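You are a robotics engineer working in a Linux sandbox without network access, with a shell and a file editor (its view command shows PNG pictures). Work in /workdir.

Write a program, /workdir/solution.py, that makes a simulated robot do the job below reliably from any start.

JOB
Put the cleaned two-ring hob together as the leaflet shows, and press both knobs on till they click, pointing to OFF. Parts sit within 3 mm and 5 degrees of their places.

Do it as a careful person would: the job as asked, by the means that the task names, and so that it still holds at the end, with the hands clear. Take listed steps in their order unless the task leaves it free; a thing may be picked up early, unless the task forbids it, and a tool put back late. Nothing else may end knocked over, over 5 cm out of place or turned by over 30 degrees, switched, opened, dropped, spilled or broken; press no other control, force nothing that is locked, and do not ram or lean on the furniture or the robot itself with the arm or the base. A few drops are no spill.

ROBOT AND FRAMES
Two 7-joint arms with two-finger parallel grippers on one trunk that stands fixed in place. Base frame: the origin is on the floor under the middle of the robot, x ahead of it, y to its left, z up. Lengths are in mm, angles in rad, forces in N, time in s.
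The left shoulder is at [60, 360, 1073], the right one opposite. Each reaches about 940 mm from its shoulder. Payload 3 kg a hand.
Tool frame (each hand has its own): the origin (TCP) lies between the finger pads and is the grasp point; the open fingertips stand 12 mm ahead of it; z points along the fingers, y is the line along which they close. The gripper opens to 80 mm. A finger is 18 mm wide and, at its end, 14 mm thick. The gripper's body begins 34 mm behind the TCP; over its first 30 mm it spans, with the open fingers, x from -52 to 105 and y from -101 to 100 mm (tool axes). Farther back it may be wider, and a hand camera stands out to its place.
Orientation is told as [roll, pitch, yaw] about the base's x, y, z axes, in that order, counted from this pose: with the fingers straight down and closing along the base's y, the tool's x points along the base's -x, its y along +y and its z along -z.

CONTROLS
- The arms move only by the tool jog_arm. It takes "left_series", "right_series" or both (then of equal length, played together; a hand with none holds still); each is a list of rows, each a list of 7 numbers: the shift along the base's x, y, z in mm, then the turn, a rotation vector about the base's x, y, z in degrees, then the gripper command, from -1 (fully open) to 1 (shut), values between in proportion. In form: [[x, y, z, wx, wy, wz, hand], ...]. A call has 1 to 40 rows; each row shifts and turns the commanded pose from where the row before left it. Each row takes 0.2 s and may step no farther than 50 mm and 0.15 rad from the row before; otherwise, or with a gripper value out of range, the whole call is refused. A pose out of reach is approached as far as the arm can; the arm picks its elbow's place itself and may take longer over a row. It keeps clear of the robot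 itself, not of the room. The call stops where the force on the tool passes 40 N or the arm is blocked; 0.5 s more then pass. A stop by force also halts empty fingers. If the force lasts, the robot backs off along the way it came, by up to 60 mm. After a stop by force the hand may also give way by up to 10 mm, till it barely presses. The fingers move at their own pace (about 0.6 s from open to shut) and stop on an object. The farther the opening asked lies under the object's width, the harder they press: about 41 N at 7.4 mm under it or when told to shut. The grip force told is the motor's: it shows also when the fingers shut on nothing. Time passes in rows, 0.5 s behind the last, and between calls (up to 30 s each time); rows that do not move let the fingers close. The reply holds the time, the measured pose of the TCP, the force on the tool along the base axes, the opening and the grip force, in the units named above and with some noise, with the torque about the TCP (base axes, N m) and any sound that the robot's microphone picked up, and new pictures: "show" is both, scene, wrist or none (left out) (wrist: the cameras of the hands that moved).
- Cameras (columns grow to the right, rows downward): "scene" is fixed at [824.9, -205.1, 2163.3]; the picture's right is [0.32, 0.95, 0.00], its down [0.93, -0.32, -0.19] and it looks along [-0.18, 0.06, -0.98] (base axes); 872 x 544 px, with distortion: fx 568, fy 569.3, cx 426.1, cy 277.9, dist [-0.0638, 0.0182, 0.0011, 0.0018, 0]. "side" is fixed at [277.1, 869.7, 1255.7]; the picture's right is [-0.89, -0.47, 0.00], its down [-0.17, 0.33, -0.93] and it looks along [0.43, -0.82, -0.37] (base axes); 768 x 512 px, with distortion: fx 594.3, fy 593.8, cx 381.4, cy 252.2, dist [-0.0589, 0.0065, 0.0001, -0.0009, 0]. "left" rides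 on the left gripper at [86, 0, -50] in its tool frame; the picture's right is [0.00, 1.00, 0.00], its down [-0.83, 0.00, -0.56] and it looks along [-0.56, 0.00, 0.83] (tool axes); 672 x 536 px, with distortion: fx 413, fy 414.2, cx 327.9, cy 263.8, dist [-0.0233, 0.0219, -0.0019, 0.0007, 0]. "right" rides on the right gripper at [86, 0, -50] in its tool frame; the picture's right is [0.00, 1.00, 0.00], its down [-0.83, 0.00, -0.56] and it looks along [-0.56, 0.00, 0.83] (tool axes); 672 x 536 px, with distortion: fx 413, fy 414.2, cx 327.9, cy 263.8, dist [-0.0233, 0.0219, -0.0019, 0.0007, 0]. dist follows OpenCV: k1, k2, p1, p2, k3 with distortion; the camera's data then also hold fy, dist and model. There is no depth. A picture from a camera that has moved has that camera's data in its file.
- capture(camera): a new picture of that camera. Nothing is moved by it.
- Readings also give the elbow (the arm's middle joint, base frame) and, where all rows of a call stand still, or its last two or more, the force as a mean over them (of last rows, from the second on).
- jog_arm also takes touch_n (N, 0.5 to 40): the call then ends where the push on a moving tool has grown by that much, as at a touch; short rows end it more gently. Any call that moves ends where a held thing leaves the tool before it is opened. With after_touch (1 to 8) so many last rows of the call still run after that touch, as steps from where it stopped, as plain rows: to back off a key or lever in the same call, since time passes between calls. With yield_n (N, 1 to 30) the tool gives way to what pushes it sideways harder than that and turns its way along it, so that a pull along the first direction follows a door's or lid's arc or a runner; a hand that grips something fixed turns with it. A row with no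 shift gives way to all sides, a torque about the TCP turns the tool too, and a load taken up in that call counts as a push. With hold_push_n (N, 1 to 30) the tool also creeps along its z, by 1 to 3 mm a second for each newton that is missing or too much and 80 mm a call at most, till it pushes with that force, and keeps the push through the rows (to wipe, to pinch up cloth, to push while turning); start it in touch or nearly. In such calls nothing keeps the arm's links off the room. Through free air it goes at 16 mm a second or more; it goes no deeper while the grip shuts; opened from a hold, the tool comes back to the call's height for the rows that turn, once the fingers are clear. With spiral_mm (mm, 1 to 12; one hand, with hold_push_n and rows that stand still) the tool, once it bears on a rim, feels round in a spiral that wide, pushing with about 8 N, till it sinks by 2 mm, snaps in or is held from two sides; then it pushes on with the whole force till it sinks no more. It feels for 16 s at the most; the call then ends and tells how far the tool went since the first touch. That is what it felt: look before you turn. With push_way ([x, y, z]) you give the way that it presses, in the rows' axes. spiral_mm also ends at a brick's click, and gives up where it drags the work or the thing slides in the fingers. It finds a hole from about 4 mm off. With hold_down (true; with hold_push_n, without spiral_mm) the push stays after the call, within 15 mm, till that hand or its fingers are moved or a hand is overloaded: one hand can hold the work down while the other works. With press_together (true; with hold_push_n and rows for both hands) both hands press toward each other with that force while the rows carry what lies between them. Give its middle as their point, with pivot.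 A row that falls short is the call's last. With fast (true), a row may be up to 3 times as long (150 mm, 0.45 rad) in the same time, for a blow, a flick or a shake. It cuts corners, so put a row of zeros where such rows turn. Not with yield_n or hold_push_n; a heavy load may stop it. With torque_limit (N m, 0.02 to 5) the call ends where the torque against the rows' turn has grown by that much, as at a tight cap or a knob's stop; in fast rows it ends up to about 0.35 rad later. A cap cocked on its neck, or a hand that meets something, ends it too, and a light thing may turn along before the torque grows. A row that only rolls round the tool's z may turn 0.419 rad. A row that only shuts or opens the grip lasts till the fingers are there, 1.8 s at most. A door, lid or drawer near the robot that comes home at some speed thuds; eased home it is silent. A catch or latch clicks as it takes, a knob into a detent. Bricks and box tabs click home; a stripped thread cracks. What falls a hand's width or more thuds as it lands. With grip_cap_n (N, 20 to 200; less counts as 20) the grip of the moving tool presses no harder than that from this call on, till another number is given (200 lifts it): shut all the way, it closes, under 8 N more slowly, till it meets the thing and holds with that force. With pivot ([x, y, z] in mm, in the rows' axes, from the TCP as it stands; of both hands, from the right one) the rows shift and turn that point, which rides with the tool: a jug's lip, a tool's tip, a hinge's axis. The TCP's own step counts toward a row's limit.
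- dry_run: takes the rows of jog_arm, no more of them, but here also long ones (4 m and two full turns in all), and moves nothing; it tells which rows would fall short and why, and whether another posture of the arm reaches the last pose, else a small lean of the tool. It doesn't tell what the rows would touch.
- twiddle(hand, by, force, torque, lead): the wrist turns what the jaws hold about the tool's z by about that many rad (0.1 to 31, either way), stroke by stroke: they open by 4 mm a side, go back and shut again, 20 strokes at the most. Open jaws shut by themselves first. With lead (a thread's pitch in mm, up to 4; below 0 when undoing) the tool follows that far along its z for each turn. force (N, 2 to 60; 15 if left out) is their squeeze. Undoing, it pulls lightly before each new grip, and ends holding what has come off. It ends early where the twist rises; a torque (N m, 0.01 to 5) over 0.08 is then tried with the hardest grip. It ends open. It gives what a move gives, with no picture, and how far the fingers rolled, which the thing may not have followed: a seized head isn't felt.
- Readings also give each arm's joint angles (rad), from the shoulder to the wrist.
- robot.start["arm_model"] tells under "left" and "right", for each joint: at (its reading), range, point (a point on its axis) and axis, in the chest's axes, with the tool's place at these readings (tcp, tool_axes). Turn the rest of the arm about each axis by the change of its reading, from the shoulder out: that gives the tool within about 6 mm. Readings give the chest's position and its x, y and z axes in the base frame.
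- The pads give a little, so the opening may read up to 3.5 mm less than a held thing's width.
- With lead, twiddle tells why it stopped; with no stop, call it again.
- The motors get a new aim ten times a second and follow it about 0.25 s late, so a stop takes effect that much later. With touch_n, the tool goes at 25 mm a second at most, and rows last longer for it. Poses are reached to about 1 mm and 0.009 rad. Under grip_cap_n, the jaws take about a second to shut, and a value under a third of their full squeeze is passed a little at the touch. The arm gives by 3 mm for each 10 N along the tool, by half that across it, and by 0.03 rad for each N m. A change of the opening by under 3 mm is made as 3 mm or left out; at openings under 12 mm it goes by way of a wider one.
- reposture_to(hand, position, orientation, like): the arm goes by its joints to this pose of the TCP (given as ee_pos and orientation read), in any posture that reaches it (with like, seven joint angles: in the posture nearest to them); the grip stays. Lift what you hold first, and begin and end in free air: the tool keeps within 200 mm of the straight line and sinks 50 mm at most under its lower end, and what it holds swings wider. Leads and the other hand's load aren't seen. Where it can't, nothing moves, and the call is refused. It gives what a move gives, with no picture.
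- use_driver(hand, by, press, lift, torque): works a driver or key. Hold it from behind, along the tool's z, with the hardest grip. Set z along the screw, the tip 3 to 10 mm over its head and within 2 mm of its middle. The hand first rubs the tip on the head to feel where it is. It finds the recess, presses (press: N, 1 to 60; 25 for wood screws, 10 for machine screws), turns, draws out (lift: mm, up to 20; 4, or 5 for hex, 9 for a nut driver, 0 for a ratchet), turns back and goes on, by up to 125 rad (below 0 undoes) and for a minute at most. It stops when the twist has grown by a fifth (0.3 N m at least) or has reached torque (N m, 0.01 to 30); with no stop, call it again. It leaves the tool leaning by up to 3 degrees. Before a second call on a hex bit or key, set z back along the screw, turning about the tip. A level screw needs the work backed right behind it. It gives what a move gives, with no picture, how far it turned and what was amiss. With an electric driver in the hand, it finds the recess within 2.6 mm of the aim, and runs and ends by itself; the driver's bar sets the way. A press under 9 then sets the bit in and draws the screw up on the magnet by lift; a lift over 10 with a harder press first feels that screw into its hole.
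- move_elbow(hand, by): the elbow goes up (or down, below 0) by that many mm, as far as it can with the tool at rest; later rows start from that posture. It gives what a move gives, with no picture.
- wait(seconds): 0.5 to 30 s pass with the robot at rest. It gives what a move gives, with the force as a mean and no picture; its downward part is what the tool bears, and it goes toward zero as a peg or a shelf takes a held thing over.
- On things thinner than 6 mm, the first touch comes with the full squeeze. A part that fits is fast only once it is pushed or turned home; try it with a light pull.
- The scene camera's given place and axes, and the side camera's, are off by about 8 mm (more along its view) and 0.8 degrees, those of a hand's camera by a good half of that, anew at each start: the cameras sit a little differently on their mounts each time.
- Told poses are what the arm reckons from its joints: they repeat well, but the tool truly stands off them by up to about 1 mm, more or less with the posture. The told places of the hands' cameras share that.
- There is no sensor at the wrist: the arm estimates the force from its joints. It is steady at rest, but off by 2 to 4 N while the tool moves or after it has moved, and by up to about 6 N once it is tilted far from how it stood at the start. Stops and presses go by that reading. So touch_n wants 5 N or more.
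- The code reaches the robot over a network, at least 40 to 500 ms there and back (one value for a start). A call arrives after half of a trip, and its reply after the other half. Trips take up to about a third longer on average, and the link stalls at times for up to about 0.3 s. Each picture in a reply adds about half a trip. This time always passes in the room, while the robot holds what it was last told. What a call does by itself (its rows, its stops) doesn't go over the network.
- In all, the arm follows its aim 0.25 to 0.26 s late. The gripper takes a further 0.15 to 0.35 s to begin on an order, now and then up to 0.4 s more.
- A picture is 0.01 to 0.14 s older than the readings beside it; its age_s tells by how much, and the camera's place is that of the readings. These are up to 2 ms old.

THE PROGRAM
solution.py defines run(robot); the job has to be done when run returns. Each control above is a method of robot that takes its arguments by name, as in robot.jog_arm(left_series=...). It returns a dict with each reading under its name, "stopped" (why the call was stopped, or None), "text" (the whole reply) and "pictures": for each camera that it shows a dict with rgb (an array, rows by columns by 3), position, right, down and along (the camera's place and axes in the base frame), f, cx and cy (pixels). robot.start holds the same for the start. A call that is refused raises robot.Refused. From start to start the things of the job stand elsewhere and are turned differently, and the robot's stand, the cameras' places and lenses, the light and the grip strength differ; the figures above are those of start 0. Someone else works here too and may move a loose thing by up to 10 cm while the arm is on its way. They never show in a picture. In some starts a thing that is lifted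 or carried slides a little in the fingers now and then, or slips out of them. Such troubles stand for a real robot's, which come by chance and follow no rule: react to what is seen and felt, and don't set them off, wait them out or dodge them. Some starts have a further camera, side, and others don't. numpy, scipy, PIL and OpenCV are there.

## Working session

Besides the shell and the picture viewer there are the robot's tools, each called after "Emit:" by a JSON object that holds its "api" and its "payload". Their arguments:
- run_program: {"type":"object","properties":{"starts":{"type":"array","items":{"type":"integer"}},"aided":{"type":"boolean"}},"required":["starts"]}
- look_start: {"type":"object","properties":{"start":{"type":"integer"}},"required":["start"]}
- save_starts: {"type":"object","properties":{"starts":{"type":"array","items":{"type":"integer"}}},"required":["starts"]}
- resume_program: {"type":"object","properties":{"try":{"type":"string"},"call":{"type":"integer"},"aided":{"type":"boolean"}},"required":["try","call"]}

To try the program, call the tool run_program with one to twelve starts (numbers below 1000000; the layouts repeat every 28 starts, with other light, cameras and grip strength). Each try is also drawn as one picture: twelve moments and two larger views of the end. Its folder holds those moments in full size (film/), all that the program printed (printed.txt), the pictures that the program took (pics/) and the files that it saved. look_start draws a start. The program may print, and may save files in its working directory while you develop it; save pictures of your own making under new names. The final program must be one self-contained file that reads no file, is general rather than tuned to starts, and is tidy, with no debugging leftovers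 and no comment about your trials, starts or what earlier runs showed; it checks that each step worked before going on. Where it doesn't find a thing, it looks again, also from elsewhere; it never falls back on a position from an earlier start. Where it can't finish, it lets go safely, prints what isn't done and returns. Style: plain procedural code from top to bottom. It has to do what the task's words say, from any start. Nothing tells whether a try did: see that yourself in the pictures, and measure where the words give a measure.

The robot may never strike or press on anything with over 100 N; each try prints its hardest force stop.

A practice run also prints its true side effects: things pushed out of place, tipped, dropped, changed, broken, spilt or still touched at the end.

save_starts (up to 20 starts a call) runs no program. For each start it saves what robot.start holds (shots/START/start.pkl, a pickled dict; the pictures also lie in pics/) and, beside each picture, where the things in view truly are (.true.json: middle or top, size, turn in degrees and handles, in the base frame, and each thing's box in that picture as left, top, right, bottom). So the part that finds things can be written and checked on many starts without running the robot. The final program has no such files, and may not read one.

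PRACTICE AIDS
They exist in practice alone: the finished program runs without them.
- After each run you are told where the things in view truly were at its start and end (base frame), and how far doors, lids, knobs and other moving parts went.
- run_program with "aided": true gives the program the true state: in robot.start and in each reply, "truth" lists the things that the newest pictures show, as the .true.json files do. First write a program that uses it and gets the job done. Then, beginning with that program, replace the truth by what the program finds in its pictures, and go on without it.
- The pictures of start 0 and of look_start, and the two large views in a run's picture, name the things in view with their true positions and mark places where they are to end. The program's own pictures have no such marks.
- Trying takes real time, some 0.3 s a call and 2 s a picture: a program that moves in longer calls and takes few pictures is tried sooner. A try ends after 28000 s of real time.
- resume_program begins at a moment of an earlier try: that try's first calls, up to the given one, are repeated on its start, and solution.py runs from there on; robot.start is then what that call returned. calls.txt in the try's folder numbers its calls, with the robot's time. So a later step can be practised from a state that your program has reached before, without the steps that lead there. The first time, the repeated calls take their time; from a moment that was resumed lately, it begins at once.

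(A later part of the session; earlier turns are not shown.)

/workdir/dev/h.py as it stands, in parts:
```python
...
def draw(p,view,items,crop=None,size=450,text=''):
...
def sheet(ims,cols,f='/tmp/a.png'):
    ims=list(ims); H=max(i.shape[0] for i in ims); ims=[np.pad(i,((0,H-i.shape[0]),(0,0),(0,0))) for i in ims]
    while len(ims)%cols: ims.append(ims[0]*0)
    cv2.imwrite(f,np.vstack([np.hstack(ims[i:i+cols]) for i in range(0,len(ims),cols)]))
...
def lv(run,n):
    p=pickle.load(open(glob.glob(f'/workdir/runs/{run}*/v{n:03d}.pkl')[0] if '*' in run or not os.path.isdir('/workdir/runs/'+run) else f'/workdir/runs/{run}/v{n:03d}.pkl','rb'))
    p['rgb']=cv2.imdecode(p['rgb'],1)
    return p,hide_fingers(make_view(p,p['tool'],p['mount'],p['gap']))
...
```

```bash
cd /workdir; cat dev/hook.py; cat dev/inject.py; grep -n "small pan support" -A14 runs/019_start40/log.txt | tail -70; ls runs/019_start40 | tr '\n' ' '
```

```text
# ================= dev hook
import pickle, time
np.set_printoptions(precision=1, suppress=True, linewidth=220)
DEV = {'n': 0, 'job': None, 'pic': None, 'truth': None, 'calls': 0}
def log(*a):
    with open('log.txt', 'a') as f: print(*a, file=f)
def ptxt(p):
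    return '(%.1f,%.1f,%.1f y%.1f t%.1f)' % (*p[:3, 3], yaw_of(p), tilt_of(p))
def truth_txt(name, pose):
    T = [t for t in DEV['truth'] or [] if t['name'] == name or ('knob' in name and 'knob' in t['name'])]
    if not T: return ''
    c = (pose @ frame((-5 if 'head' in name else 0, 0, SHAPES[name]['middle'][2, 3])))[:3, 3]
    t = min(T, key=lambda t: norm(t['centre'] - c))
    return ' ERR %s dyaw %.0f ttilt %s' % (c - t['centre'], wrap(yaw_of(pose) - t['yaw'] - 90, SHAPES[name]['period']) if SHAPES[name]['period'] else 0, t['tilt'])
def save_overlay(view, items, text):
    p = view['pic']
    lens = np.array([[p["f"], 0, p["cx"]], [0, p["fy"], p["cy"]], [0, 0, 1]])
    im = cv2.undistort(p['rgb'], lens, np.array(p['dist']))[:, :, ::-1]; im = (255 * (im / 255.) ** .7).astype(np.uint8)
    for sh, pose in items:
        for u in project(view, place_points(view['eye'] @ pose, in_sight(sh,view['eye']@pose)[0][:, :3])):
            if abs(u).max() < 2000: cv2.circle(im, (int(u[0] * 8), int(u[1] * 8)), 7, (0, 0, 255), -1, cv2.LINE_AA, 3)
    cv2.putText(im, text, (3, 530), 0, .6, (0, 255, 255), 2)
    cv2.imwrite('o%03d.jpg' % view['n'], im)
class Proxy:
    def __init__(self, robot):
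        self.r = robot; self.start = robot.start; self.Refused = robot.Refused
    def capture(self, **k):
        d = self.r.capture(**k); DEV['calls'] += 1
        DEV['pic'] = d['pictures'][k['camera']]; DEV['truth'] = d.get('truth'); DEV['hand'] = k['camera']
        return d
    def jog_arm(self, **k):
        d = self.r.jog_arm(**k); DEV['calls'] += 1
        h = 'left' if 'left_series' in k else 'right'
        opts = {a: b for a, b in k.items() if 'series' not in a}
        extra = [l for l in d['text'].splitlines() if l.startswith('heard')]
        if d['stopped'] or opts or extra:
            log('      #%d' % DEV['calls'], h[0], opts, np.array(d[h + '_ee_pos']), 'F', d[h + '_wrist_force'], 'gap', d[h + '_finger_gap'], (d['stopped'] or '')[:110], extra)
        return d
    def __getattr__(self, name):
        f = getattr(self.r, name)
        def g(**k):
            DEV['calls'] += 1; d = f(**k); log('      #%d' % DEV['calls'], name, k, d['stopped']); return d
        return g
def wrap_fn(name):
    def deco(f):
        orig = globals()[name]
        globals()[name] = lambda *a, **k: f(orig, *a, **k)
    return deco
@wrap_fn('snapshot')
def _(orig, job, hand):
    v = orig(job, hand); DEV['n'] += 1; DEV['job'] = job
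    v['pic'] = DEV['pic']; v['n'] = DEV['n']; DEV['view'] = v
    p = dict(DEV['pic']); p['rgb'] = cv2.imencode('.png', p['rgb'])[1]
    p.update(tool=v['tool'], gap=v['gap'], mount=job.mounts[hand], hand=hand, truth=DEV['truth'], hobs=dict(job.hobs), poses=dict(job.poses),
             held=job.held and (job.held[0], job.held[1], job.held[3]), seated=list(job.seated), call=DEV['calls'])
    pickle.dump(p, open('v%03d.pkl' % v['n'], 'wb'))
    return v
@wrap_fn('calibrate_hand')
def _(orig, job, hand):
    n0 = DEV['n']; m0 = job.mounts[hand]
    orig(job, hand)
    d = inv(m0) @ job.mounts[hand]
    log('calibrated', hand, 'hob', ptxt(job.hobs[hand]), 'mount change', d[:3, 3], turn_of(d), 'pics', n0 + 1, DEV['n'])
@wrap_fn('survey')
def _(orig, job):
    n0 = DEV['n']; t0 = time.process_time()
    try: orig(job)
    finally:
        log('  survey pics', n0 + 1, DEV['n'], 'cpu %.0f' % (time.process_time() - t0))
        for n in job.poses: log('     ', n, ptxt(job.poses[n]))
@wrap_fn('find_again')
def _(orig, job, name):
    n0 = DEV['n']; t0 = time.process_time(); log('  find_again', name, name in job.poses and ptxt(job.poses[name]))
    try: orig(job, name)
    finally: log('  found', name in job.poses and ptxt(job.poses[name]), 'pics', n0 + 1, DEV['n'], 'cpu %.0f' % (time.process_time() - t0))
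@wrap_fn('hand_over')
def _(orig, job):
    log('  HAND OVER', job.held[0], 'call', DEV['calls'])
    return orig(job)
@wrap_fn('move_aside')
def _(orig, job, name):
    log('PRINT : ASIDE', name)
    return orig(job, name)
@wrap_fn('plan_put')
def _(orig, job, to_seat):
    r = orig(job, to_seat)
    if not r[1]: log('   put plan: set down', ptxt(r[0]), 'hand', ptxt(r[0] @ job.held[3]))
    return r
def name_of(shape): return [n for n in SHAPES if SHAPES[n] is shape][0]
@wrap_fn('fit_lying')
def _(orig, view, shape, guess, *a, **k):
    s, p = orig(view, shape, guess, *a, **k)
    log('   look v%d q%.2f' % (view['n'], s), ptxt(p), 'moved', (p - guess)[:3, 3], truth_txt(name_of(shape), p))
    save_overlay(view, [(shape, p)], 'v%d look %s %.2f' % (view['n'], name_of(shape), s))
    return s, p
@wrap_fn('measure_hold')
def _(orig, job, *a, **k):
    hand, name, grips, hold = job.held
    try: return orig(job, *a, **k)
    finally:
        v = DEV['view']; p = job.poses[name]; s = quality(v, SHAPES[name], p); d = inv(v['tool'] @ inv(hold)) @ p
        log('   hold v%d q%.2f gap %.1f' % (v['n'], s, v['gap']), ptxt(p), 'change', d[:3, 3], turn_of(d), truth_txt(name, p))
        save_overlay(v, [(SHAPES[name], p)], 'v%d hold %s %.2f' % (v['n'], name, s))
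@wrap_fn('plan_pick')
def _(orig, job, name, *a, **k):
    r = orig(job, name, *a, **k)
    log('   pick plan', r and (r[0], ptxt(r[1]), r[2]['width'], r[2]['use'], 'reach %.0f' % stretch(r[0], r[1])))
    return r
@wrap_fn('lower_into')
def _(orig, job, hand, name, target, *a, **k):
    r = orig(job, hand, name, target, *a, **k)
    log('   lowered to', ptxt(target), 'miss', (hand_pose(job, hand) - target)[:3, 3], 'reach %.0f' % stretch(hand, target))
    return r
@wrap_fn('check_seat')
def _(orig, job, name, *a, **k):
    r = orig(job, name, *a, **k)
    log('   seat', r, ptxt(inv(job.hobs[DEV['hand']] @ STEPS[name]['seat']) @ job.poses[name]))
    return r
@wrap_fn('install')
def _(orig, job, name, *a, **k):
    log('==', name, 'call', DEV['calls'], 't', job.reply['time'], 'cpu %.0f' % time.process_time())
    pickle.dump({k_: v for k_, v in vars(job).items() if k_ not in ('robot', 'reply')}, open('job%04d.pkl' % DEV['calls'], 'wb'))
    return orig(job, name, *a, **k)
@wrap_fn('jog')
def _(orig, job, hand, poses, *a, **k):
    r = orig(job, hand, poses, *a, **k)
    if not r and not k.get('touch_n') and not k.get('hold_push_n'):
        log('      SHORT #%d' % DEV['calls'], hand, 'goal', ptxt(poses[-1]), 'now', ptxt(hand_pose(job, hand)), 'q', job.reply[hand + '_joint angles'], 'elbow', job.reply[hand + '_elbow'],
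            'reach %.0f' % max(stretch(hand, p) for p in poses), [l for l in job.reply['text'].splitlines() if not l.startswith(('left_', 'right_', 'time', 'chest', 'truth'))][:4])
    return r
_print = print
def print(*a, **k):
    if 'file' not in k: log('PRINT', *a)
    _print(*a, **k)
@wrap_fn('run')
def _(orig, robot):
    orig(Proxy(robot))
    T = robot.capture(camera='scene').get('truth')
    if T:
        hy = round((DEV['job'].hobs['right'][1, 3] + 80) / 50) * 50 - 80; bad = []
        for name in STEPS:
            c = (frame((729, hy, 898)) @ STEPS[name]['seat'] @ frame((-5 * ('head' in name), 0, SHAPES[name]['middle'][2, 3])))[:3, 3]
            ts = [t for t in T if t['name'] == name or ('knob' in name and 'knob' in t['name'])]
            if not ts: bad.append(name + ' unseen'); continue
            t = min(ts, key=lambda t: norm(t['centre'] - c)); e = t['centre'] - c; P = SHAPES[name]['period']
            dy = wrap(t['yaw'] + 90, P) if P else 0
            if norm(e) > 2.3 or t['tilt'] > 1.5 or abs(dy) > 3: bad.append('%s %s yaw %.0f tilt %s' % (name, e, dy, t['tilt']))
        log('VERDICT', bad or 'ok')
    log('end call', DEV['calls'], 'cpu %.0f' % time.process_time())

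INJ = {'rng': None, 'left': None, 'key': None, 'count': {}}
_jog = Proxy.jog_arm
def _inject(self, **k):
    job = DEV['job']; h = 'left' if 'left_series' in k else 'right'
    if job is None or not job.held or job.held[0] != h or len(k) > 1 or tilt_of(job.aims[h]) > 45: return _jog(self, **k)
    if INJ['rng'] is None: INJ['rng'] = np.random.default_rng(int(abs(job.hobs['right'][:3, 3]).sum() * 1e6) % 2**31)
    rng, name = INJ['rng'], job.held[1]
    if INJ['key'] is not job.picked_at:
        INJ['key'] = job.picked_at
        INJ['left'] = (rng.integers(2, 9) if rng.random() < .4 else rng.integers(8, 24)) if rng.random() < (.6, .15, 0, 0)[INJ['count'].get(name, 0)] else 10**6
    rows = k[h + '_series']
    if INJ['left'] >= len(rows):
        INJ['left'] -= len(rows); return _jog(self, **k)
    n = INJ['left']; INJ['left'] = 10**6; INJ['count'][name] = INJ['count'].get(name, 0) + 1
    g = 1 - min(80, job.held[2]['width'] + 8) / 40
    d = _jog(self, **{h + '_series': rows[:n] + [r[:6] + [g] for r in rows[n:n + 3]]})
    log('   INJECT', name, 'at', np.array(d[h + '_ee_pos']))
    _jog(self, **{h + '_series': [[0] * 6 + [g]] * 2})
    d = dict(_jog(self, **{h + '_series': [[0] * 6 + [1]] * 3}))
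    d['stopped'] = 'the held thing left the tool'
    return d
Proxy.jog_arm = _inject
13:      small pan support (643.4,-450.9,822.8 y-0.1 t0.4)
14-      wok ring (869.5,-620.8,822.6 y0.0 t0.6)
15-      left knob (917.8,427.3,821.2 y15.6 t0.6)
16-      right knob (737.7,-772.2,820.6 y-9.6 t4.1)
17-== large drip pan call 34 t 73.8 cpu 44
18-   pick plan ('left', '(793.3,362.1,840.4 y45.0 t19.0)', 2, 'seat', 'reach 604')
19-   look v15 q0.77 (850.8,305.3,823.7 y-0.0 t0.1) moved [0.4 0.3 2. ]  ERR [-0.2  0.3  0.4] dyaw 0 ttilt 0
20-   pick plan ('left', '(793.7,362.4,842.3 y45.0 t19.1)', 2, 'seat', 'reach 604')
21-      #39 l {'touch_n': 8} [793.5 361.6 843.3] F [-0.2, -1.0, 3.1] gap 24.1  []
22-   hold v16 q0.58 gap 2.5 (848.9,306.8,840.2 y-0.0 t5.6) change [-0.4 -0.1  0.4] [-0.5 -0.2 -0.1]  ERR [-0.5  0.3  0.9] dyaw 0 ttilt 6
23-   INJECT large drip pan at [749.7 127.5 966.1]
24-      #46 wait {'seconds': 1} None
25-PRINT large drip pan: the large drip pan has slipped out of the hand
26-  find_again large drip pan (728.5,49.7,946.7 y-60.1 t0.3)
27-   look v18 q0.82 (722.1,70.9,902.7 y0.0 t3.8) moved [-0.3 -0.2 -0.3]  ERR [-0.   0.5 -0.6] dyaw 0 ttilt 4
--
224:== small pan support call 351 t 829.7 cpu 159
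225-   pick plan ('right', '(614.4,-420.3,886.7 y-44.4 t0.3)', 5, 'seat', 'reach 471')
226-   look v90 q0.78 (643.2,-449.6,823.4 y-0.1 t0.1) moved [-0.4 -0.4 -0.3]  ERR [-0.8 -0.6  0.4] dyaw -0 ttilt 0
227-   pick plan ('right', '(614.3,-420.6,886.4 y-45.1 t0.1)', 5, 'seat', 'reach 470')
228-      #356 r {'touch_n': 8} [ 613.9 -419.9  886.4] F [1.2, -2.4, 1.3] gap 27.6  []
229-   hold v91 q0.75 gap 4.8 (643.2,-449.4,848.9 y-0.1 t0.3) change [ 0.2 -0.1  0.8] [ 0.2  0.1 -0.1]  ERR [-0.6  0.5 -0.1] dyaw -0 ttilt 0
230:   INJECT small pan support at [ 665.4 -282.8 1025.4]
231-      #363 wait {'seconds': 1} None
232:PRINT small pan support: the small pan support has slipped out of the hand
233:  find_again small pan support (694.6,-311.7,962.6 y-0.2 t0.1)
234-  found False pics 92 104 cpu 351
235:PRINT Stopped: the small pan support was not found
236:PRINT Not done: small pan support, wok ring, left knob, right knob
237:VERDICT ['small pan support [ -37. -304.  -75.] yaw 6 tilt 180', 'wok ring [ 140.  -670.  -140.6] yaw 0 tilt 0', 'left knob [315.9 468.9 -77.4] yaw 16 tilt 0', 'right knob [315.9 547.1 -77.4] yaw 16 tilt 0']
238-end call 393 cpu 511
calls.txt film film.png job0034.pkl job0071.pkl job0088.pkl job0140.pkl job0208.pkl job0225.pkl job0262.pkl job0299.pkl job0316.pkl job0351.pkl log.txt o015.jpg o016.jpg o018.jpg o019.jpg o020.jpg o021.jpg o022.jpg o023.jpg o024.jpg o025.jpg o026.jpg o027.jpg o028.jpg o029.jpg o031.jpg o032.jpg o033.jpg o035.jpg o036.jpg o037.jpg o038.jpg o039.jpg o040.jpg o041.jpg o043.jpg o044.jpg o046.jpg o047.jpg o049.jpg o050.jpg o051.jpg o052.jpg o053.jpg o054.jpg o055.jpg o056.jpg o057.jpg o058.jpg o059.jpg o060.jpg o061.jpg o062.jpg o064.jpg o065.jpg o066.jpg o067.jpg o068.jpg o069.jpg o070.jpg o072.jpg o073.jpg o074.jpg o075.jpg o076.jpg o077.jpg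 o078.jpg o079.jpg o080.jpg o081.jpg o082.jpg o083.jpg o085.jpg o086.jpg o087.jpg o088.jpg o089.jpg o090.jpg o091.jpg pics printed.txt solution.py v001.pkl v002.pkl v003.pkl v004.pkl v005.pkl v006.pkl v007.pkl v008.pkl v009.pkl v010.pkl v011.pkl v012.pkl v013.pkl v014.pkl v015.pkl v016.pkl v017.pkl v018.pkl v019.pkl v020.pkl v021.pkl v022.pkl v023.pkl v024.pkl v025.pkl v026.pkl v027.pkl v028.pkl v029.pkl v030.pkl v031.pkl v032.pkl v033.pkl v034.pkl v035.pkl v036.pkl v037.pkl v038.pkl v039.pkl v040.pkl v041.pkl v042.pkl v043.pkl v044.pkl v045.pkl v046.pkl v047.pkl v048.pkl v049.pkl v050.pkl v051.pkl v052.pkl v053.pkl v054.pkl v055.pkl v056.pkl v057.pkl v058.pkl v059.pkl v060.pkl v061.pkl v062.pkl v063.pkl v064.pkl v065.pkl v066.pkl v067.pkl v068.pkl v069.pkl v070.pkl v071.pkl v072.pkl v073.pkl v074.pkl v075.pkl v076.pkl v077.pkl v078.pkl v079.pkl v080.pkl v081.pkl v082.pkl v083.pkl v084.pkl v085.pkl v086.pkl v087.pkl v088.pkl v089.pkl v090.pkl v091.pkl v092.pkl v093.pkl v094.pkl v095.pkl v096.pkl v097.pkl v098.pkl v099.pkl v100.pkl v101.pkl v102.pkl v103.pkl v104.pkl 
```

```bash
cd /workdir; export OMP_NUM_THREADS=1; rm -f /tmp/a.png; cat > /tmp/t1.py <<'E'
exec(open('/workdir/dev/h.py').read())
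ims=[]
for n in (91,92,93,94):
    p,v=lv('019_start40',n); ims.append(draw(p,v,[],size=672,text=str(n)))
sheet(ims,2)
E
python /tmp/t1.py; cat src/a_shapes.py
```

```text
"""Put the two-ring hob together as its leaflet shows.

Each hand finds the hob and calibrates its camera on it and on its own fingers.
The parts are found by matching their edges. Each is looked at before it is
gripped, measured in the hand, lowered until it bears, and checked in its place.
Lengths are in mm and angles in degrees; poses are 4 x 4 matrices. A hand's frame
lies at its TCP, with the fingers along -z, closing along y, and the camera toward -x.
"""
from types import SimpleNamespace

import cv2
import numpy as np
from numpy.linalg import inv, norm
from scipy.ndimage import maximum_filter1d
from scipy.optimize import linear_sum_assignment
from scipy.spatial.transform import Rotation

X, Y, Z = np.eye(3)
RANDOM = np.random.default_rng(0)


# ---------------------------------------------------------------- poses

def frame(shift=(0, 0, 0), turn=(0, 0, 0)):
    """The pose, or array of poses, with this shift and rotation vector."""
    shift, turn = np.broadcast_arrays(np.asarray(shift, float), np.asarray(turn, float))
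    pose = np.zeros(shift.shape[:-1] + (4, 4))
    rotation = Rotation.from_rotvec(np.radians(turn).reshape(-1, 3))
    pose[..., :3, :3] = rotation.as_matrix().reshape(shift.shape + (3,))
    pose[..., :3, 3] = shift
    pose[..., 3, 3] = 1
    return pose


def turned(axis, angles):
    return frame(turn=np.multiply.outer(angles, axis))


def raised(pose, by):
    return frame(by * Z) @ pose


def place_points(pose, points):
    return points @ np.swapaxes(pose[..., :3, :3], -1, -2) + pose[..., None, :3, 3]


def turn_of(pose):
    return np.degrees(Rotation.from_matrix(pose[:3, :3]).as_rotvec())


def tilt_of(pose):
    return np.degrees(np.arccos(np.clip(pose[..., 2, 2], -1, 1)))


def yaw_of(pose):
    return np.degrees(np.arctan2(pose[..., 1, 0] - pose[..., 0, 1], pose[..., 0, 0] + pose[..., 1, 1]))


def wrap(angle, period=360):
    return (angle + period / 2) % period - period / 2


def grid(*axes):
    return np.stack(np.meshgrid(*axes, indexing="ij"), -1).reshape(-1, len(axes))


# ---------------------------------------------------------------- shapes
# A shape stands on z = 0 and is drawn as it is to sit on the hob, x pointing to the back.

def circle(radius, height, count):
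    angle = (np.arange(count) + 0.5) * 2 * np.pi / count
    cos, sin = np.cos(angle), np.sin(angle)
    return np.c_[radius * cos, radius * sin, np.full(count, height), -sin, cos, 0 * angle]


def line(start, end, count):
    start, way = np.array(start, float), np.subtract(end, start)
    along = (np.arange(count)[:, None] + 0.5) / count
    return np.c_[start + along * way, np.tile(way / norm(way), (count, 1))]


def loop(corners, spacing):
    sides = zip(corners, list(corners[1:]) + [corners[0]])
    return np.vstack([line(a, b, int(np.ceil(norm(np.subtract(b, a)) / spacing))) for a, b in sides])


def move_edges(pose, edges):
    return np.c_[place_points(pose, edges[:, :3]), edges[:, 3:] @ pose[:3, :3].T]


def make_shape(profile, rims, blocks=(), lines=(), paint=(), marks=(), period=0):
    """A turned body (profile: r, z) with blocks (low corner, high corner, angle about z).

    Rims and lines are the edges that a camera sees. Paint lists spots of a known colour all
    round it, marks those that turn with it; a spot just under the surface does not count at a
    glancing angle. The shape looks the same after a turn by period (0: any).
    """
    section = np.zeros((400, 400), np.uint8)
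    cv2.fillPoly(section, [np.round(np.array(profile) * 4).astype(np.int32)], 1)
    section = cv2.erode(section, np.ones((3, 3), np.uint8)) > 0
    section[-1] = section[:, -1] = section[0] = False
    outline = loop([(r, 0, z) for r, z in profile], 1.5)
    cloud = [circle(r, z, int(4 * r) + 4)[:, :3] for r, z in outline[:, [0, 2]]]
    for low, high, angle in blocks:
        axes = [np.linspace(a, b, int((b - a) / 2) + 2) for a, b in zip(low, high)]
        cloud.append(place_points(turned(Z, angle), grid(*axes)))
    cloud = np.vstack(cloud)
    rims = np.vstack([circle(r, z, int(np.clip(1.6 * r, 20, 90))) for r, z in rims])
    lines = np.vstack([np.zeros((0, 6)), *lines])
    return {"section": section, "blocks": blocks, "cloud": cloud, "period": period,
            "round": (rims, dict(paint)), "turning": (lines, dict(marks)),
            "all": (np.vstack([rims, lines]), {**dict(paint), **dict(marks)}),
            "radius": max(r for r, _ in profile), "middle": frame(cloud[:, 2].max() / 2 * Z)}


def spots(radius, height, count=12):
    return circle(radius, height, count)[:, :3]


def pan_shape(r):
    hole = 0.49 * r + 0.6
    rims = [(r - 6.9, 0), (r + 0.8, 17.2), (r - 2.1, 17.4), (r - 10.2, 2.4), (hole, 1)]
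    return make_shape([(hole, 0)] + rims, rims, paint={"metal": spots(r - 20, 2.4)})


def head_shape(r):
    stem, dot = r / 3 - 0.6, r / 3 - 1.9
    profile = [(0, 0), (stem, 0), (stem, 12), (r - 4, 12), (r, 17.5), (r, 26), (r - 4.2, 26),
               (r - 4.9, 18.2), (0, 18.2)]
    blocks, lines = [], []
    for a, b in ((3.55, 6.45), (-6.45, -3.55)):
        blocks.append(((-r - 10, a, 13), (-r + 2, b, 21), 0))
        for y in (a, b):
            lines += [line((-r - 10, y, 21), (-r - 1, y, 21), 6), line((-r - 10, y, 13), (-r - 10, y, 21), 4),
                      line((-r - 10, y, 13), (-r - 1, y, 13), 3)]
        lines.append(line((-r - 10, a, 13), (-r - 10, b, 13), 2))
    rims = [(r - 0.1, 25.9), (r - 4.2, 25.9), (r - 4.9, 18.2), (dot, 18.3), (r - 0.3, 17.5), (r - 4, 12), (stem, 0)]
    paint = {"black": spots(dot / 2, 18.2, 4), "metal": spots(r - 2.4, 26)}
    return make_shape(profile, rims, blocks, lines, paint, period=360)


def ring_shape(r):
    rims = [(r + 0.2, 8.3), (r + 0.3, 18.4), (r - 9.65, 18.4), (r - 10.5, 0), (r - 5.4, 1)]
    brass = np.vstack([spots(r - 5, 17.7, 17), spots(r - 0.5, 10.5, 23), spots(r - 8, 1.1, 17)])
    return make_shape([(r - 5.4, 8.3)] + rims, rims, paint={"brass": brass})


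def cap_shape(r):
    profile = [(0, 0), (r - 12, 0), (r - 12, 6), (r, 6), (r, 11.8), (0, 14)]
    top = np.vstack([spots(0.25 * r, 12.9, 6), spots(0.7 * r, 11.9)])
    no_spigot = spots(r - 12.5, 17.8, 18)
    return make_shape(profile, [(r + 0.1, 11.8), (r, 5.8), (r - 12.5, 0)], lines=[circle(r - 12.5, 0, 24)],
                      paint={"black": top, "plain": no_spigot})


def support_shape(r, lugs):
    tip = 0.66 * r - 19.5
    blocks, lines = [], []
    for angle in (45, 135, 225, 315):
        turn = turned(Z, angle)
        blocks += [((r - 5, -2.5, 18), (r + 1, 2.5, 54), angle), ((tip, -2.5, 54), (r + 1, 2.5, 66), angle)]
        if lugs:
            blocks.append(((65.5, -2.5, 66), (r + 1, 2.5, 76), angle))
        for y in (-2.5, 2.5):
            lines += [move_edges(turn, edge) for edge in (
                line((tip, y, 66), (64 if lugs else r, y, 66), 6), line((tip, y, 54), (r - 6, y, 54), 6),
                line((r + 1, y, 22), (r + 1, y, 64), 4), line((r - 5, y, 22), (r - 5, y, 52), 3))]
    profile = [(r - 2.9, 0.4), (r, 0.4), (r + 0.1, 19.7), (r - 2.9, 19.9)]
    return make_shape(profile, profile, blocks, lines, {"black": spots(r - 1.5, 20, 14)}, period=90)


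def wok_shape():
    profile = [(60.3, 0), (63.4, 1.2), (63.5, 22.3), (60.2, 23.3)]
    return make_shape(profile, profile)


def knob_shape():
    lines = [loop([(1.7, -1.65, 28.7), (14.4, -1.65, 28.7), (14.4, 1.65, 28.7), (1.7, 1.65, 28.7)], 1.3),
             loop([(-15.3, -5.5, 27.5), (15.3, -5.5, 27.5), (15.3, 5.5, 27.5), (-15.3, 5.5, 27.5)], 4)]
    marks = {"grey": line((4, 0, 28.7), (12, 0, 28.7), 4)[:, :3]}
    rims = [(18.8, 0), (16.7, 12.4)]
    blocks = [((-15.6, -5.8, 12), (15.6, 5.8, 27.7), 0), ((1.7, -1.65, 27), (14.4, 1.65, 28.7), 0)]
    return make_shape([(0, 0)] + rims + [(0, 12.4)], rims, blocks, lines, {"black": spots(17.2, 6, 16)}, marks, 360)


def base_shape(r):
    bore = r / 3 - 1
    rims = [(r, 2.7), (r - 2.25, 6), (bore + 3.1, 17.4), (bore, 17.4)]
    profile = [(0, 0), (r, 0)] + rims[:2] + [(bore + 3.1, 6)] + rims[2:] + [(bore, 6), (0, 6)]
    igniter = ((2.7 - r, -2.3, 5), (7.3 - r, 2.3, 32), 0)
    return make_shape(profile, rims, [igniter])


def spindle_shape():
    return make_shape([(0, 0), (10.8, 0), (10.8, 2), (3.3, 2), (3.3, 14), (0, 14)], [(10.8, 2)])


def finger_shape(gap):
    """The edges and colours of both fingers, in the hand's frame."""
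    edges, black, grey = [], [], []
    for side in (1, -1):
        def at(x, out, z):
            return x, side * (gap / 2 + out), z
        edges += [line(at(-6.7, 1.5, -11.4), at(-6.7, 8, -11.4), 6), line(at(-8.9, 9.35, -9), at(-8.9, 9.35, 5), 8),
                  line(at(9, 1, 5.2), at(9, 7, 5.2), 6), line(at(-8.5, 7.95, 5.8), at(8.5, 7.95, 5.8), 8)]
        black += [at(-8.9, 7, z) for z in (-6, -2, 2)]
        grey += [at(-8.9, 11, z) for z in (-6, -2, 2)]
    return {"all": (np.vstack(edges), {"black": np.array(black), "grey": np.array(grey)})}


SHAPES = {
    "large drip pan": pan_shape(81), "small drip pan": pan_shape(69),
    "large burner head": head_shape(30), "small burner head": head_shape(24),
    "large flame ring": ring_shape(29.6), "small flame ring": ring_shape(23.6),
    "large burner cap": cap_shape(29.8), "small burner cap": cap_shape(23.8),
    "large pan support": support_shape(87, True), "small pan support": support_shape(75, False),
    "wok ring": wok_shape(), "left knob": knob_shape(), "right knob": knob_shape(),
}

# The hob's frame lies on its top, in line with the burners and midway between its sides.
LARGE, SMALL = np.array([0, 130, 0]), np.array([0, -135, 0])
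SPINDLES = {"left": np.array([-127.9, 39.1, 0]), "right": np.array([-127.9, -39.1, 0])}
FIXTURES = [(base_shape(40), frame(LARGE)), (base_shape(34), frame(SMALL))] + [
    (spindle_shape(), frame(spot)) for spot in SPINDLES.values()]
COUNTER, WALL, SIDE_WALL, WALL_TOP = -78, 221, -915, 2000  # z, x, y, z
SHELF = (-535, 518)  # y and z of the wall shelf's lower edge
```

View /tmp/a.png

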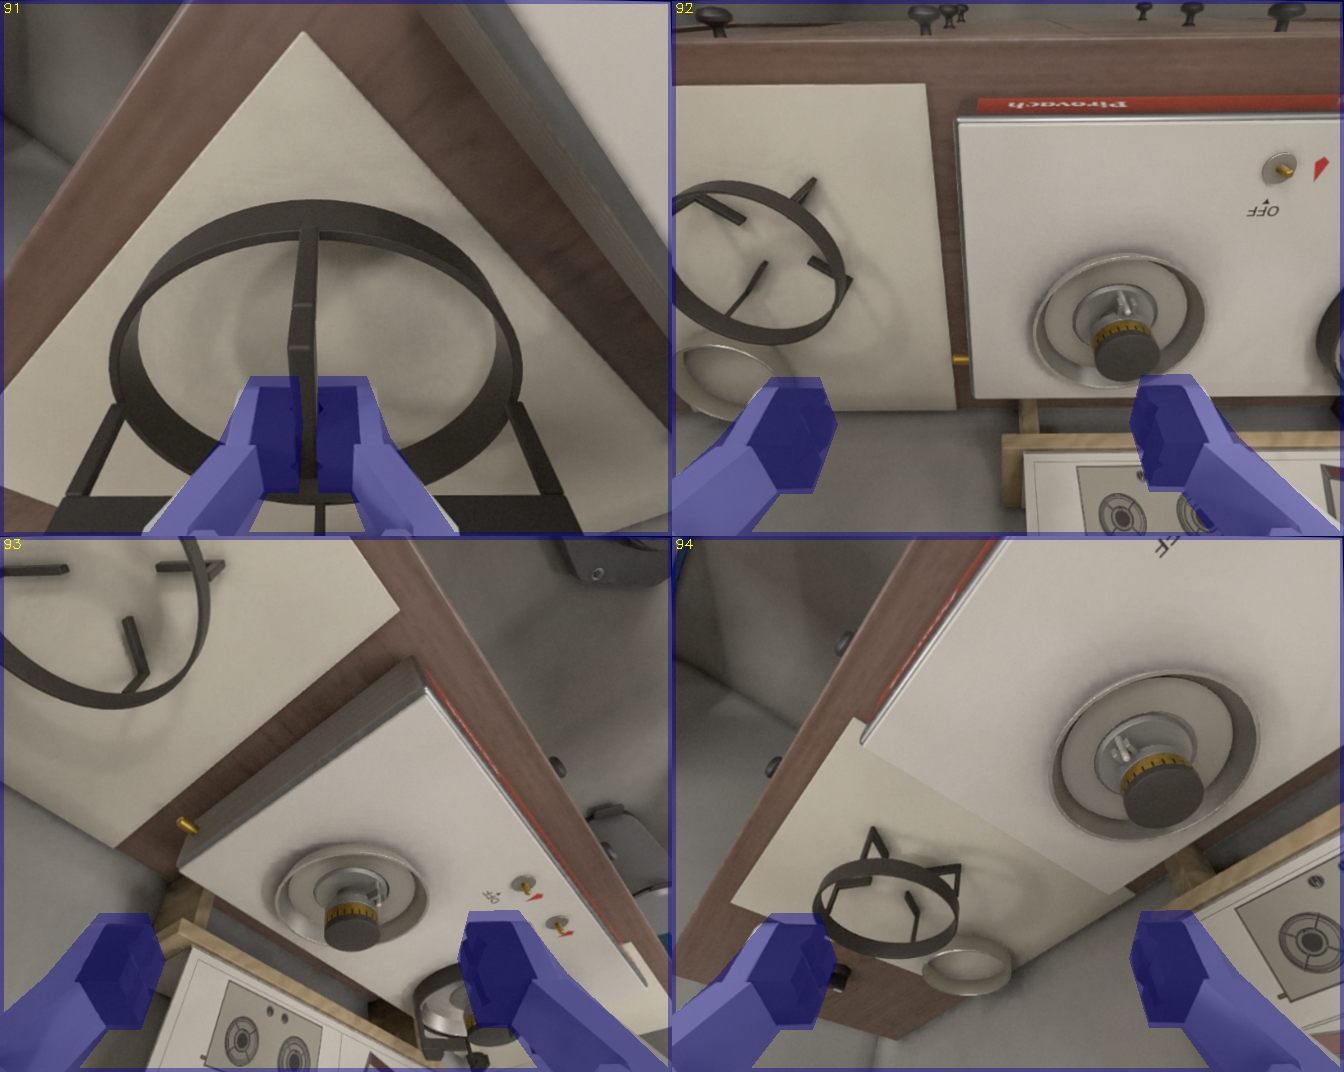

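```bash
cd /workdir; tail -42 runs/019_start46/log.txt | cut -c1-330; tail -22 runs/019_start46/calls.txt | cut -c1-250
```

```text
   INJECT small flame ring at [ 743.1 -318.1  956. ]
      #221 wait {'seconds': 1} None
PRINT small flame ring: the small flame ring has slipped out of the hand
  find_again small flame ring (743.0,-317.4,935.5 y-0.0 t0.1)
   look v57 q0.70 (747.1,-384.4,841.6 y151.3 t178.7) moved [ 2.6 -0.6 23. ]  ERR [0.9 0.7 0.4] dyaw 0 ttilt 180
  found (747.1,-384.4,841.6 y151.3 t178.7) pics 56 57 cpu 1
   pick plan None
   pick plan ('right', '(746.2,-387.4,837.0 y74.7 t27.0)', 47, 'hand over', 'reach 591')
   pick plan ('right', '(616.5,-419.5,887.2 y-44.5 t0.9)', 5, 'seat', 'reach 473')
PRINT : ASIDE small pan support
   pick plan ('right', '(616.5,-419.5,887.2 y-44.5 t0.9)', 5, 'seat', 'reach 473')
   look v58 q0.78 (645.1,-448.9,823.5 y-0.0 t0.1) moved [-0.2  0.2 -0.9]  ERR [0.1 0.1 0.5] dyaw -0 ttilt 0
   pick plan ('right', '(616.1,-419.9,886.5 y-45.0 t0.1)', 5, 'seat', 'reach 472')
      #232 r {'touch_n': 8} [ 616.2 -420.1  886.4] F [1.7, 0.5, 0.9] gap 27.2  []
   hold v59 q0.74 gap 4.8 (643.8,-448.8,848.1 y-0.1 t0.2) change [-0.3  0.3 -0.1] [ 0.  -0.1 -0.1]  ERR [-0.1  0.1  0.1] dyaw -0 ttilt 0
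   put plan: set down (647.5,-469.6,821.1 y-0.1 t0.0) hand (618.9,-440.9,884.2 y-45.0 t0.1)
   hold v60 q0.74 gap 4.8 (647.2,-469.3,835.2 y0.1 t0.2) change [ 0.  -0.  -0.1] [-0.  0.  0.]  ERR [-0.9  0.7  0.2] dyaw 0 ttilt 0
   put plan: set down (647.5,-469.6,821.1 y-0.1 t0.0) hand (618.8,-440.9,884.3 y-45.0 t0.1)
      #239 r {'touch_n': 6} [ 618.8 -440.6  886.6] F [1.0, 0.8, -1.0] gap 4.8 stopped in row 6 (right hand): the force on the tool changed by as much as was asked; the commanded pose now l []
   lowered to (618.8,-440.9,884.3 y-45.0 t0.1) miss [-0.   0.3  2.3] reach 477
PRINT small flame ring: there was no room to grip the small flame ring
  find_again small flame ring (747.1,-384.4,841.6 y151.3 t178.7)
   look v62 q0.77 (746.8,-384.5,841.8 y148.4 t178.5) moved [ 1.7 -0.1 24.6]  ERR [0.6 0.6 0.6] dyaw 0 ttilt 180
  found (746.8,-384.5,841.8 y148.4 t178.5) pics 61 62 cpu 1
   pick plan ('right', '(746.2,-386.2,837.4 y-105.2 t15.1)', 47, 'hand over', 'reach 595')
   look v63 q0.67 (746.3,-384.8,841.0 y43.6 t179.6) moved [-0.5 -0.3 -0.9]  ERR [ 0.3  0.3 -0.2] dyaw 0 ttilt 180
   pick plan ('right', '(745.9,-386.5,836.5 y-105.0 t15.3)', 47, 'hand over', 'reach 591')
      #251 r {'touch_n': 8} [ 746.3 -387.2  837.4] F [0.1, 0.0, 3.1] gap 69.1  []
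   hold v64 q0.63 gap 47.4 (746.6,-384.3,865.3 y96.8 t179.8) change [ 0.2 -0.7  0.4] [-0.2 -0.1  0. ]  ERR [-0.5 -0.2  0.1] dyaw 0 ttilt 180
  HAND OVER right call 254
   hold v65 q0.76 gap 47.4 (644.1,-20.7,1063.0 y-60.2 t90.0) change [ 0.1 -0.5 -0.4] [-0.1  0.   0. ]  ERR [ 0.2  0.5 -0. ] dyaw 0 ttilt 90
      #260 l {'touch_n': 8} [ 644.5   -0.1 1062.9] F [0.8, 2.6, 1.5] gap 69.1  []
   hold v67 q0.67 gap 47.4 (644.2,-21.5,1062.5 y-59.9 t89.9) change [-0.3  0.  -0.5] [ 0.3 -0.  -0. ]  ERR [ 0.2 -0.3 -0.4] dyaw 0 ttilt 90
PRINT Stopped: it found no way there; nothing moved
   put plan: set down (647.9,-79.6,897.9 y-0.1 t0.0) hand (648.2,-79.5,919.1 y14.9 t0.3)
   hold v68 q0.70 gap 47.4 (648.3,-78.0,911.4 y-0.4 t0.0) change [-0.1  0.   0. ] [-0.   0.1 -0. ]  ERR [ 0.3  0.  -0.4] dyaw 0 ttilt 0
   put plan: set down (647.9,-79.6,897.9 y-0.1 t0.0) hand (648.2,-79.5,919.1 y14.9 t0.3)
      #274 l {'touch_n': 6} [648.4 -78.6 919.4] F [-2.4, 0.8, 3.9] gap 47.4  []
   lowered to (648.2,-79.5,919.1 y14.9 t0.3) miss [0.2 0.9 0.3] reach 648
PRINT Not done: small flame ring, large burner cap, small burner cap, large pan support, small pan support, wok ring, left knob, right knob
VERDICT ['small flame ring [-81.  136.  -24.2] yaw 0 tilt 0', 'large burner cap [ 109.  469. -112.] yaw 0 tilt 0', 'small burner cap [ -35. -557. -115.] yaw 0 tilt 0', 'large pan support [-76. 250. -75.] yaw 0 tilt 0', 'small pan support [ -81. -255.  -75.] yaw 0 tilt 0', 'wok ring [ 103.  -664.  -140.6] yaw 0 tilt 0', 'left kno
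end call 278 cpu 78
257 622.7 s jog_arm
258 624.6 s jog_arm
259 625.0 s capture
260 629.4 s jog_arm
261 631.6 s jog_arm
262 633.5 s jog_arm
263 636.4 s jog_arm
264 637.6 s jog_arm
265 642.5 s jog_arm
266 643.0 s capture
267 652.5 s jog_arm
268 653.7 s jog_arm
269 663.9 s jog_arm
270 665.6 s jog_arm
271 666.0 s capture
272 667.9 s jog_arm
273 670.2 s jog_arm
274 672.6 s jog_arm
275 674.5 s jog_arm
276 675.6 s jog_arm
277 681.1 s jog_arm
278 681.5 s capture
```

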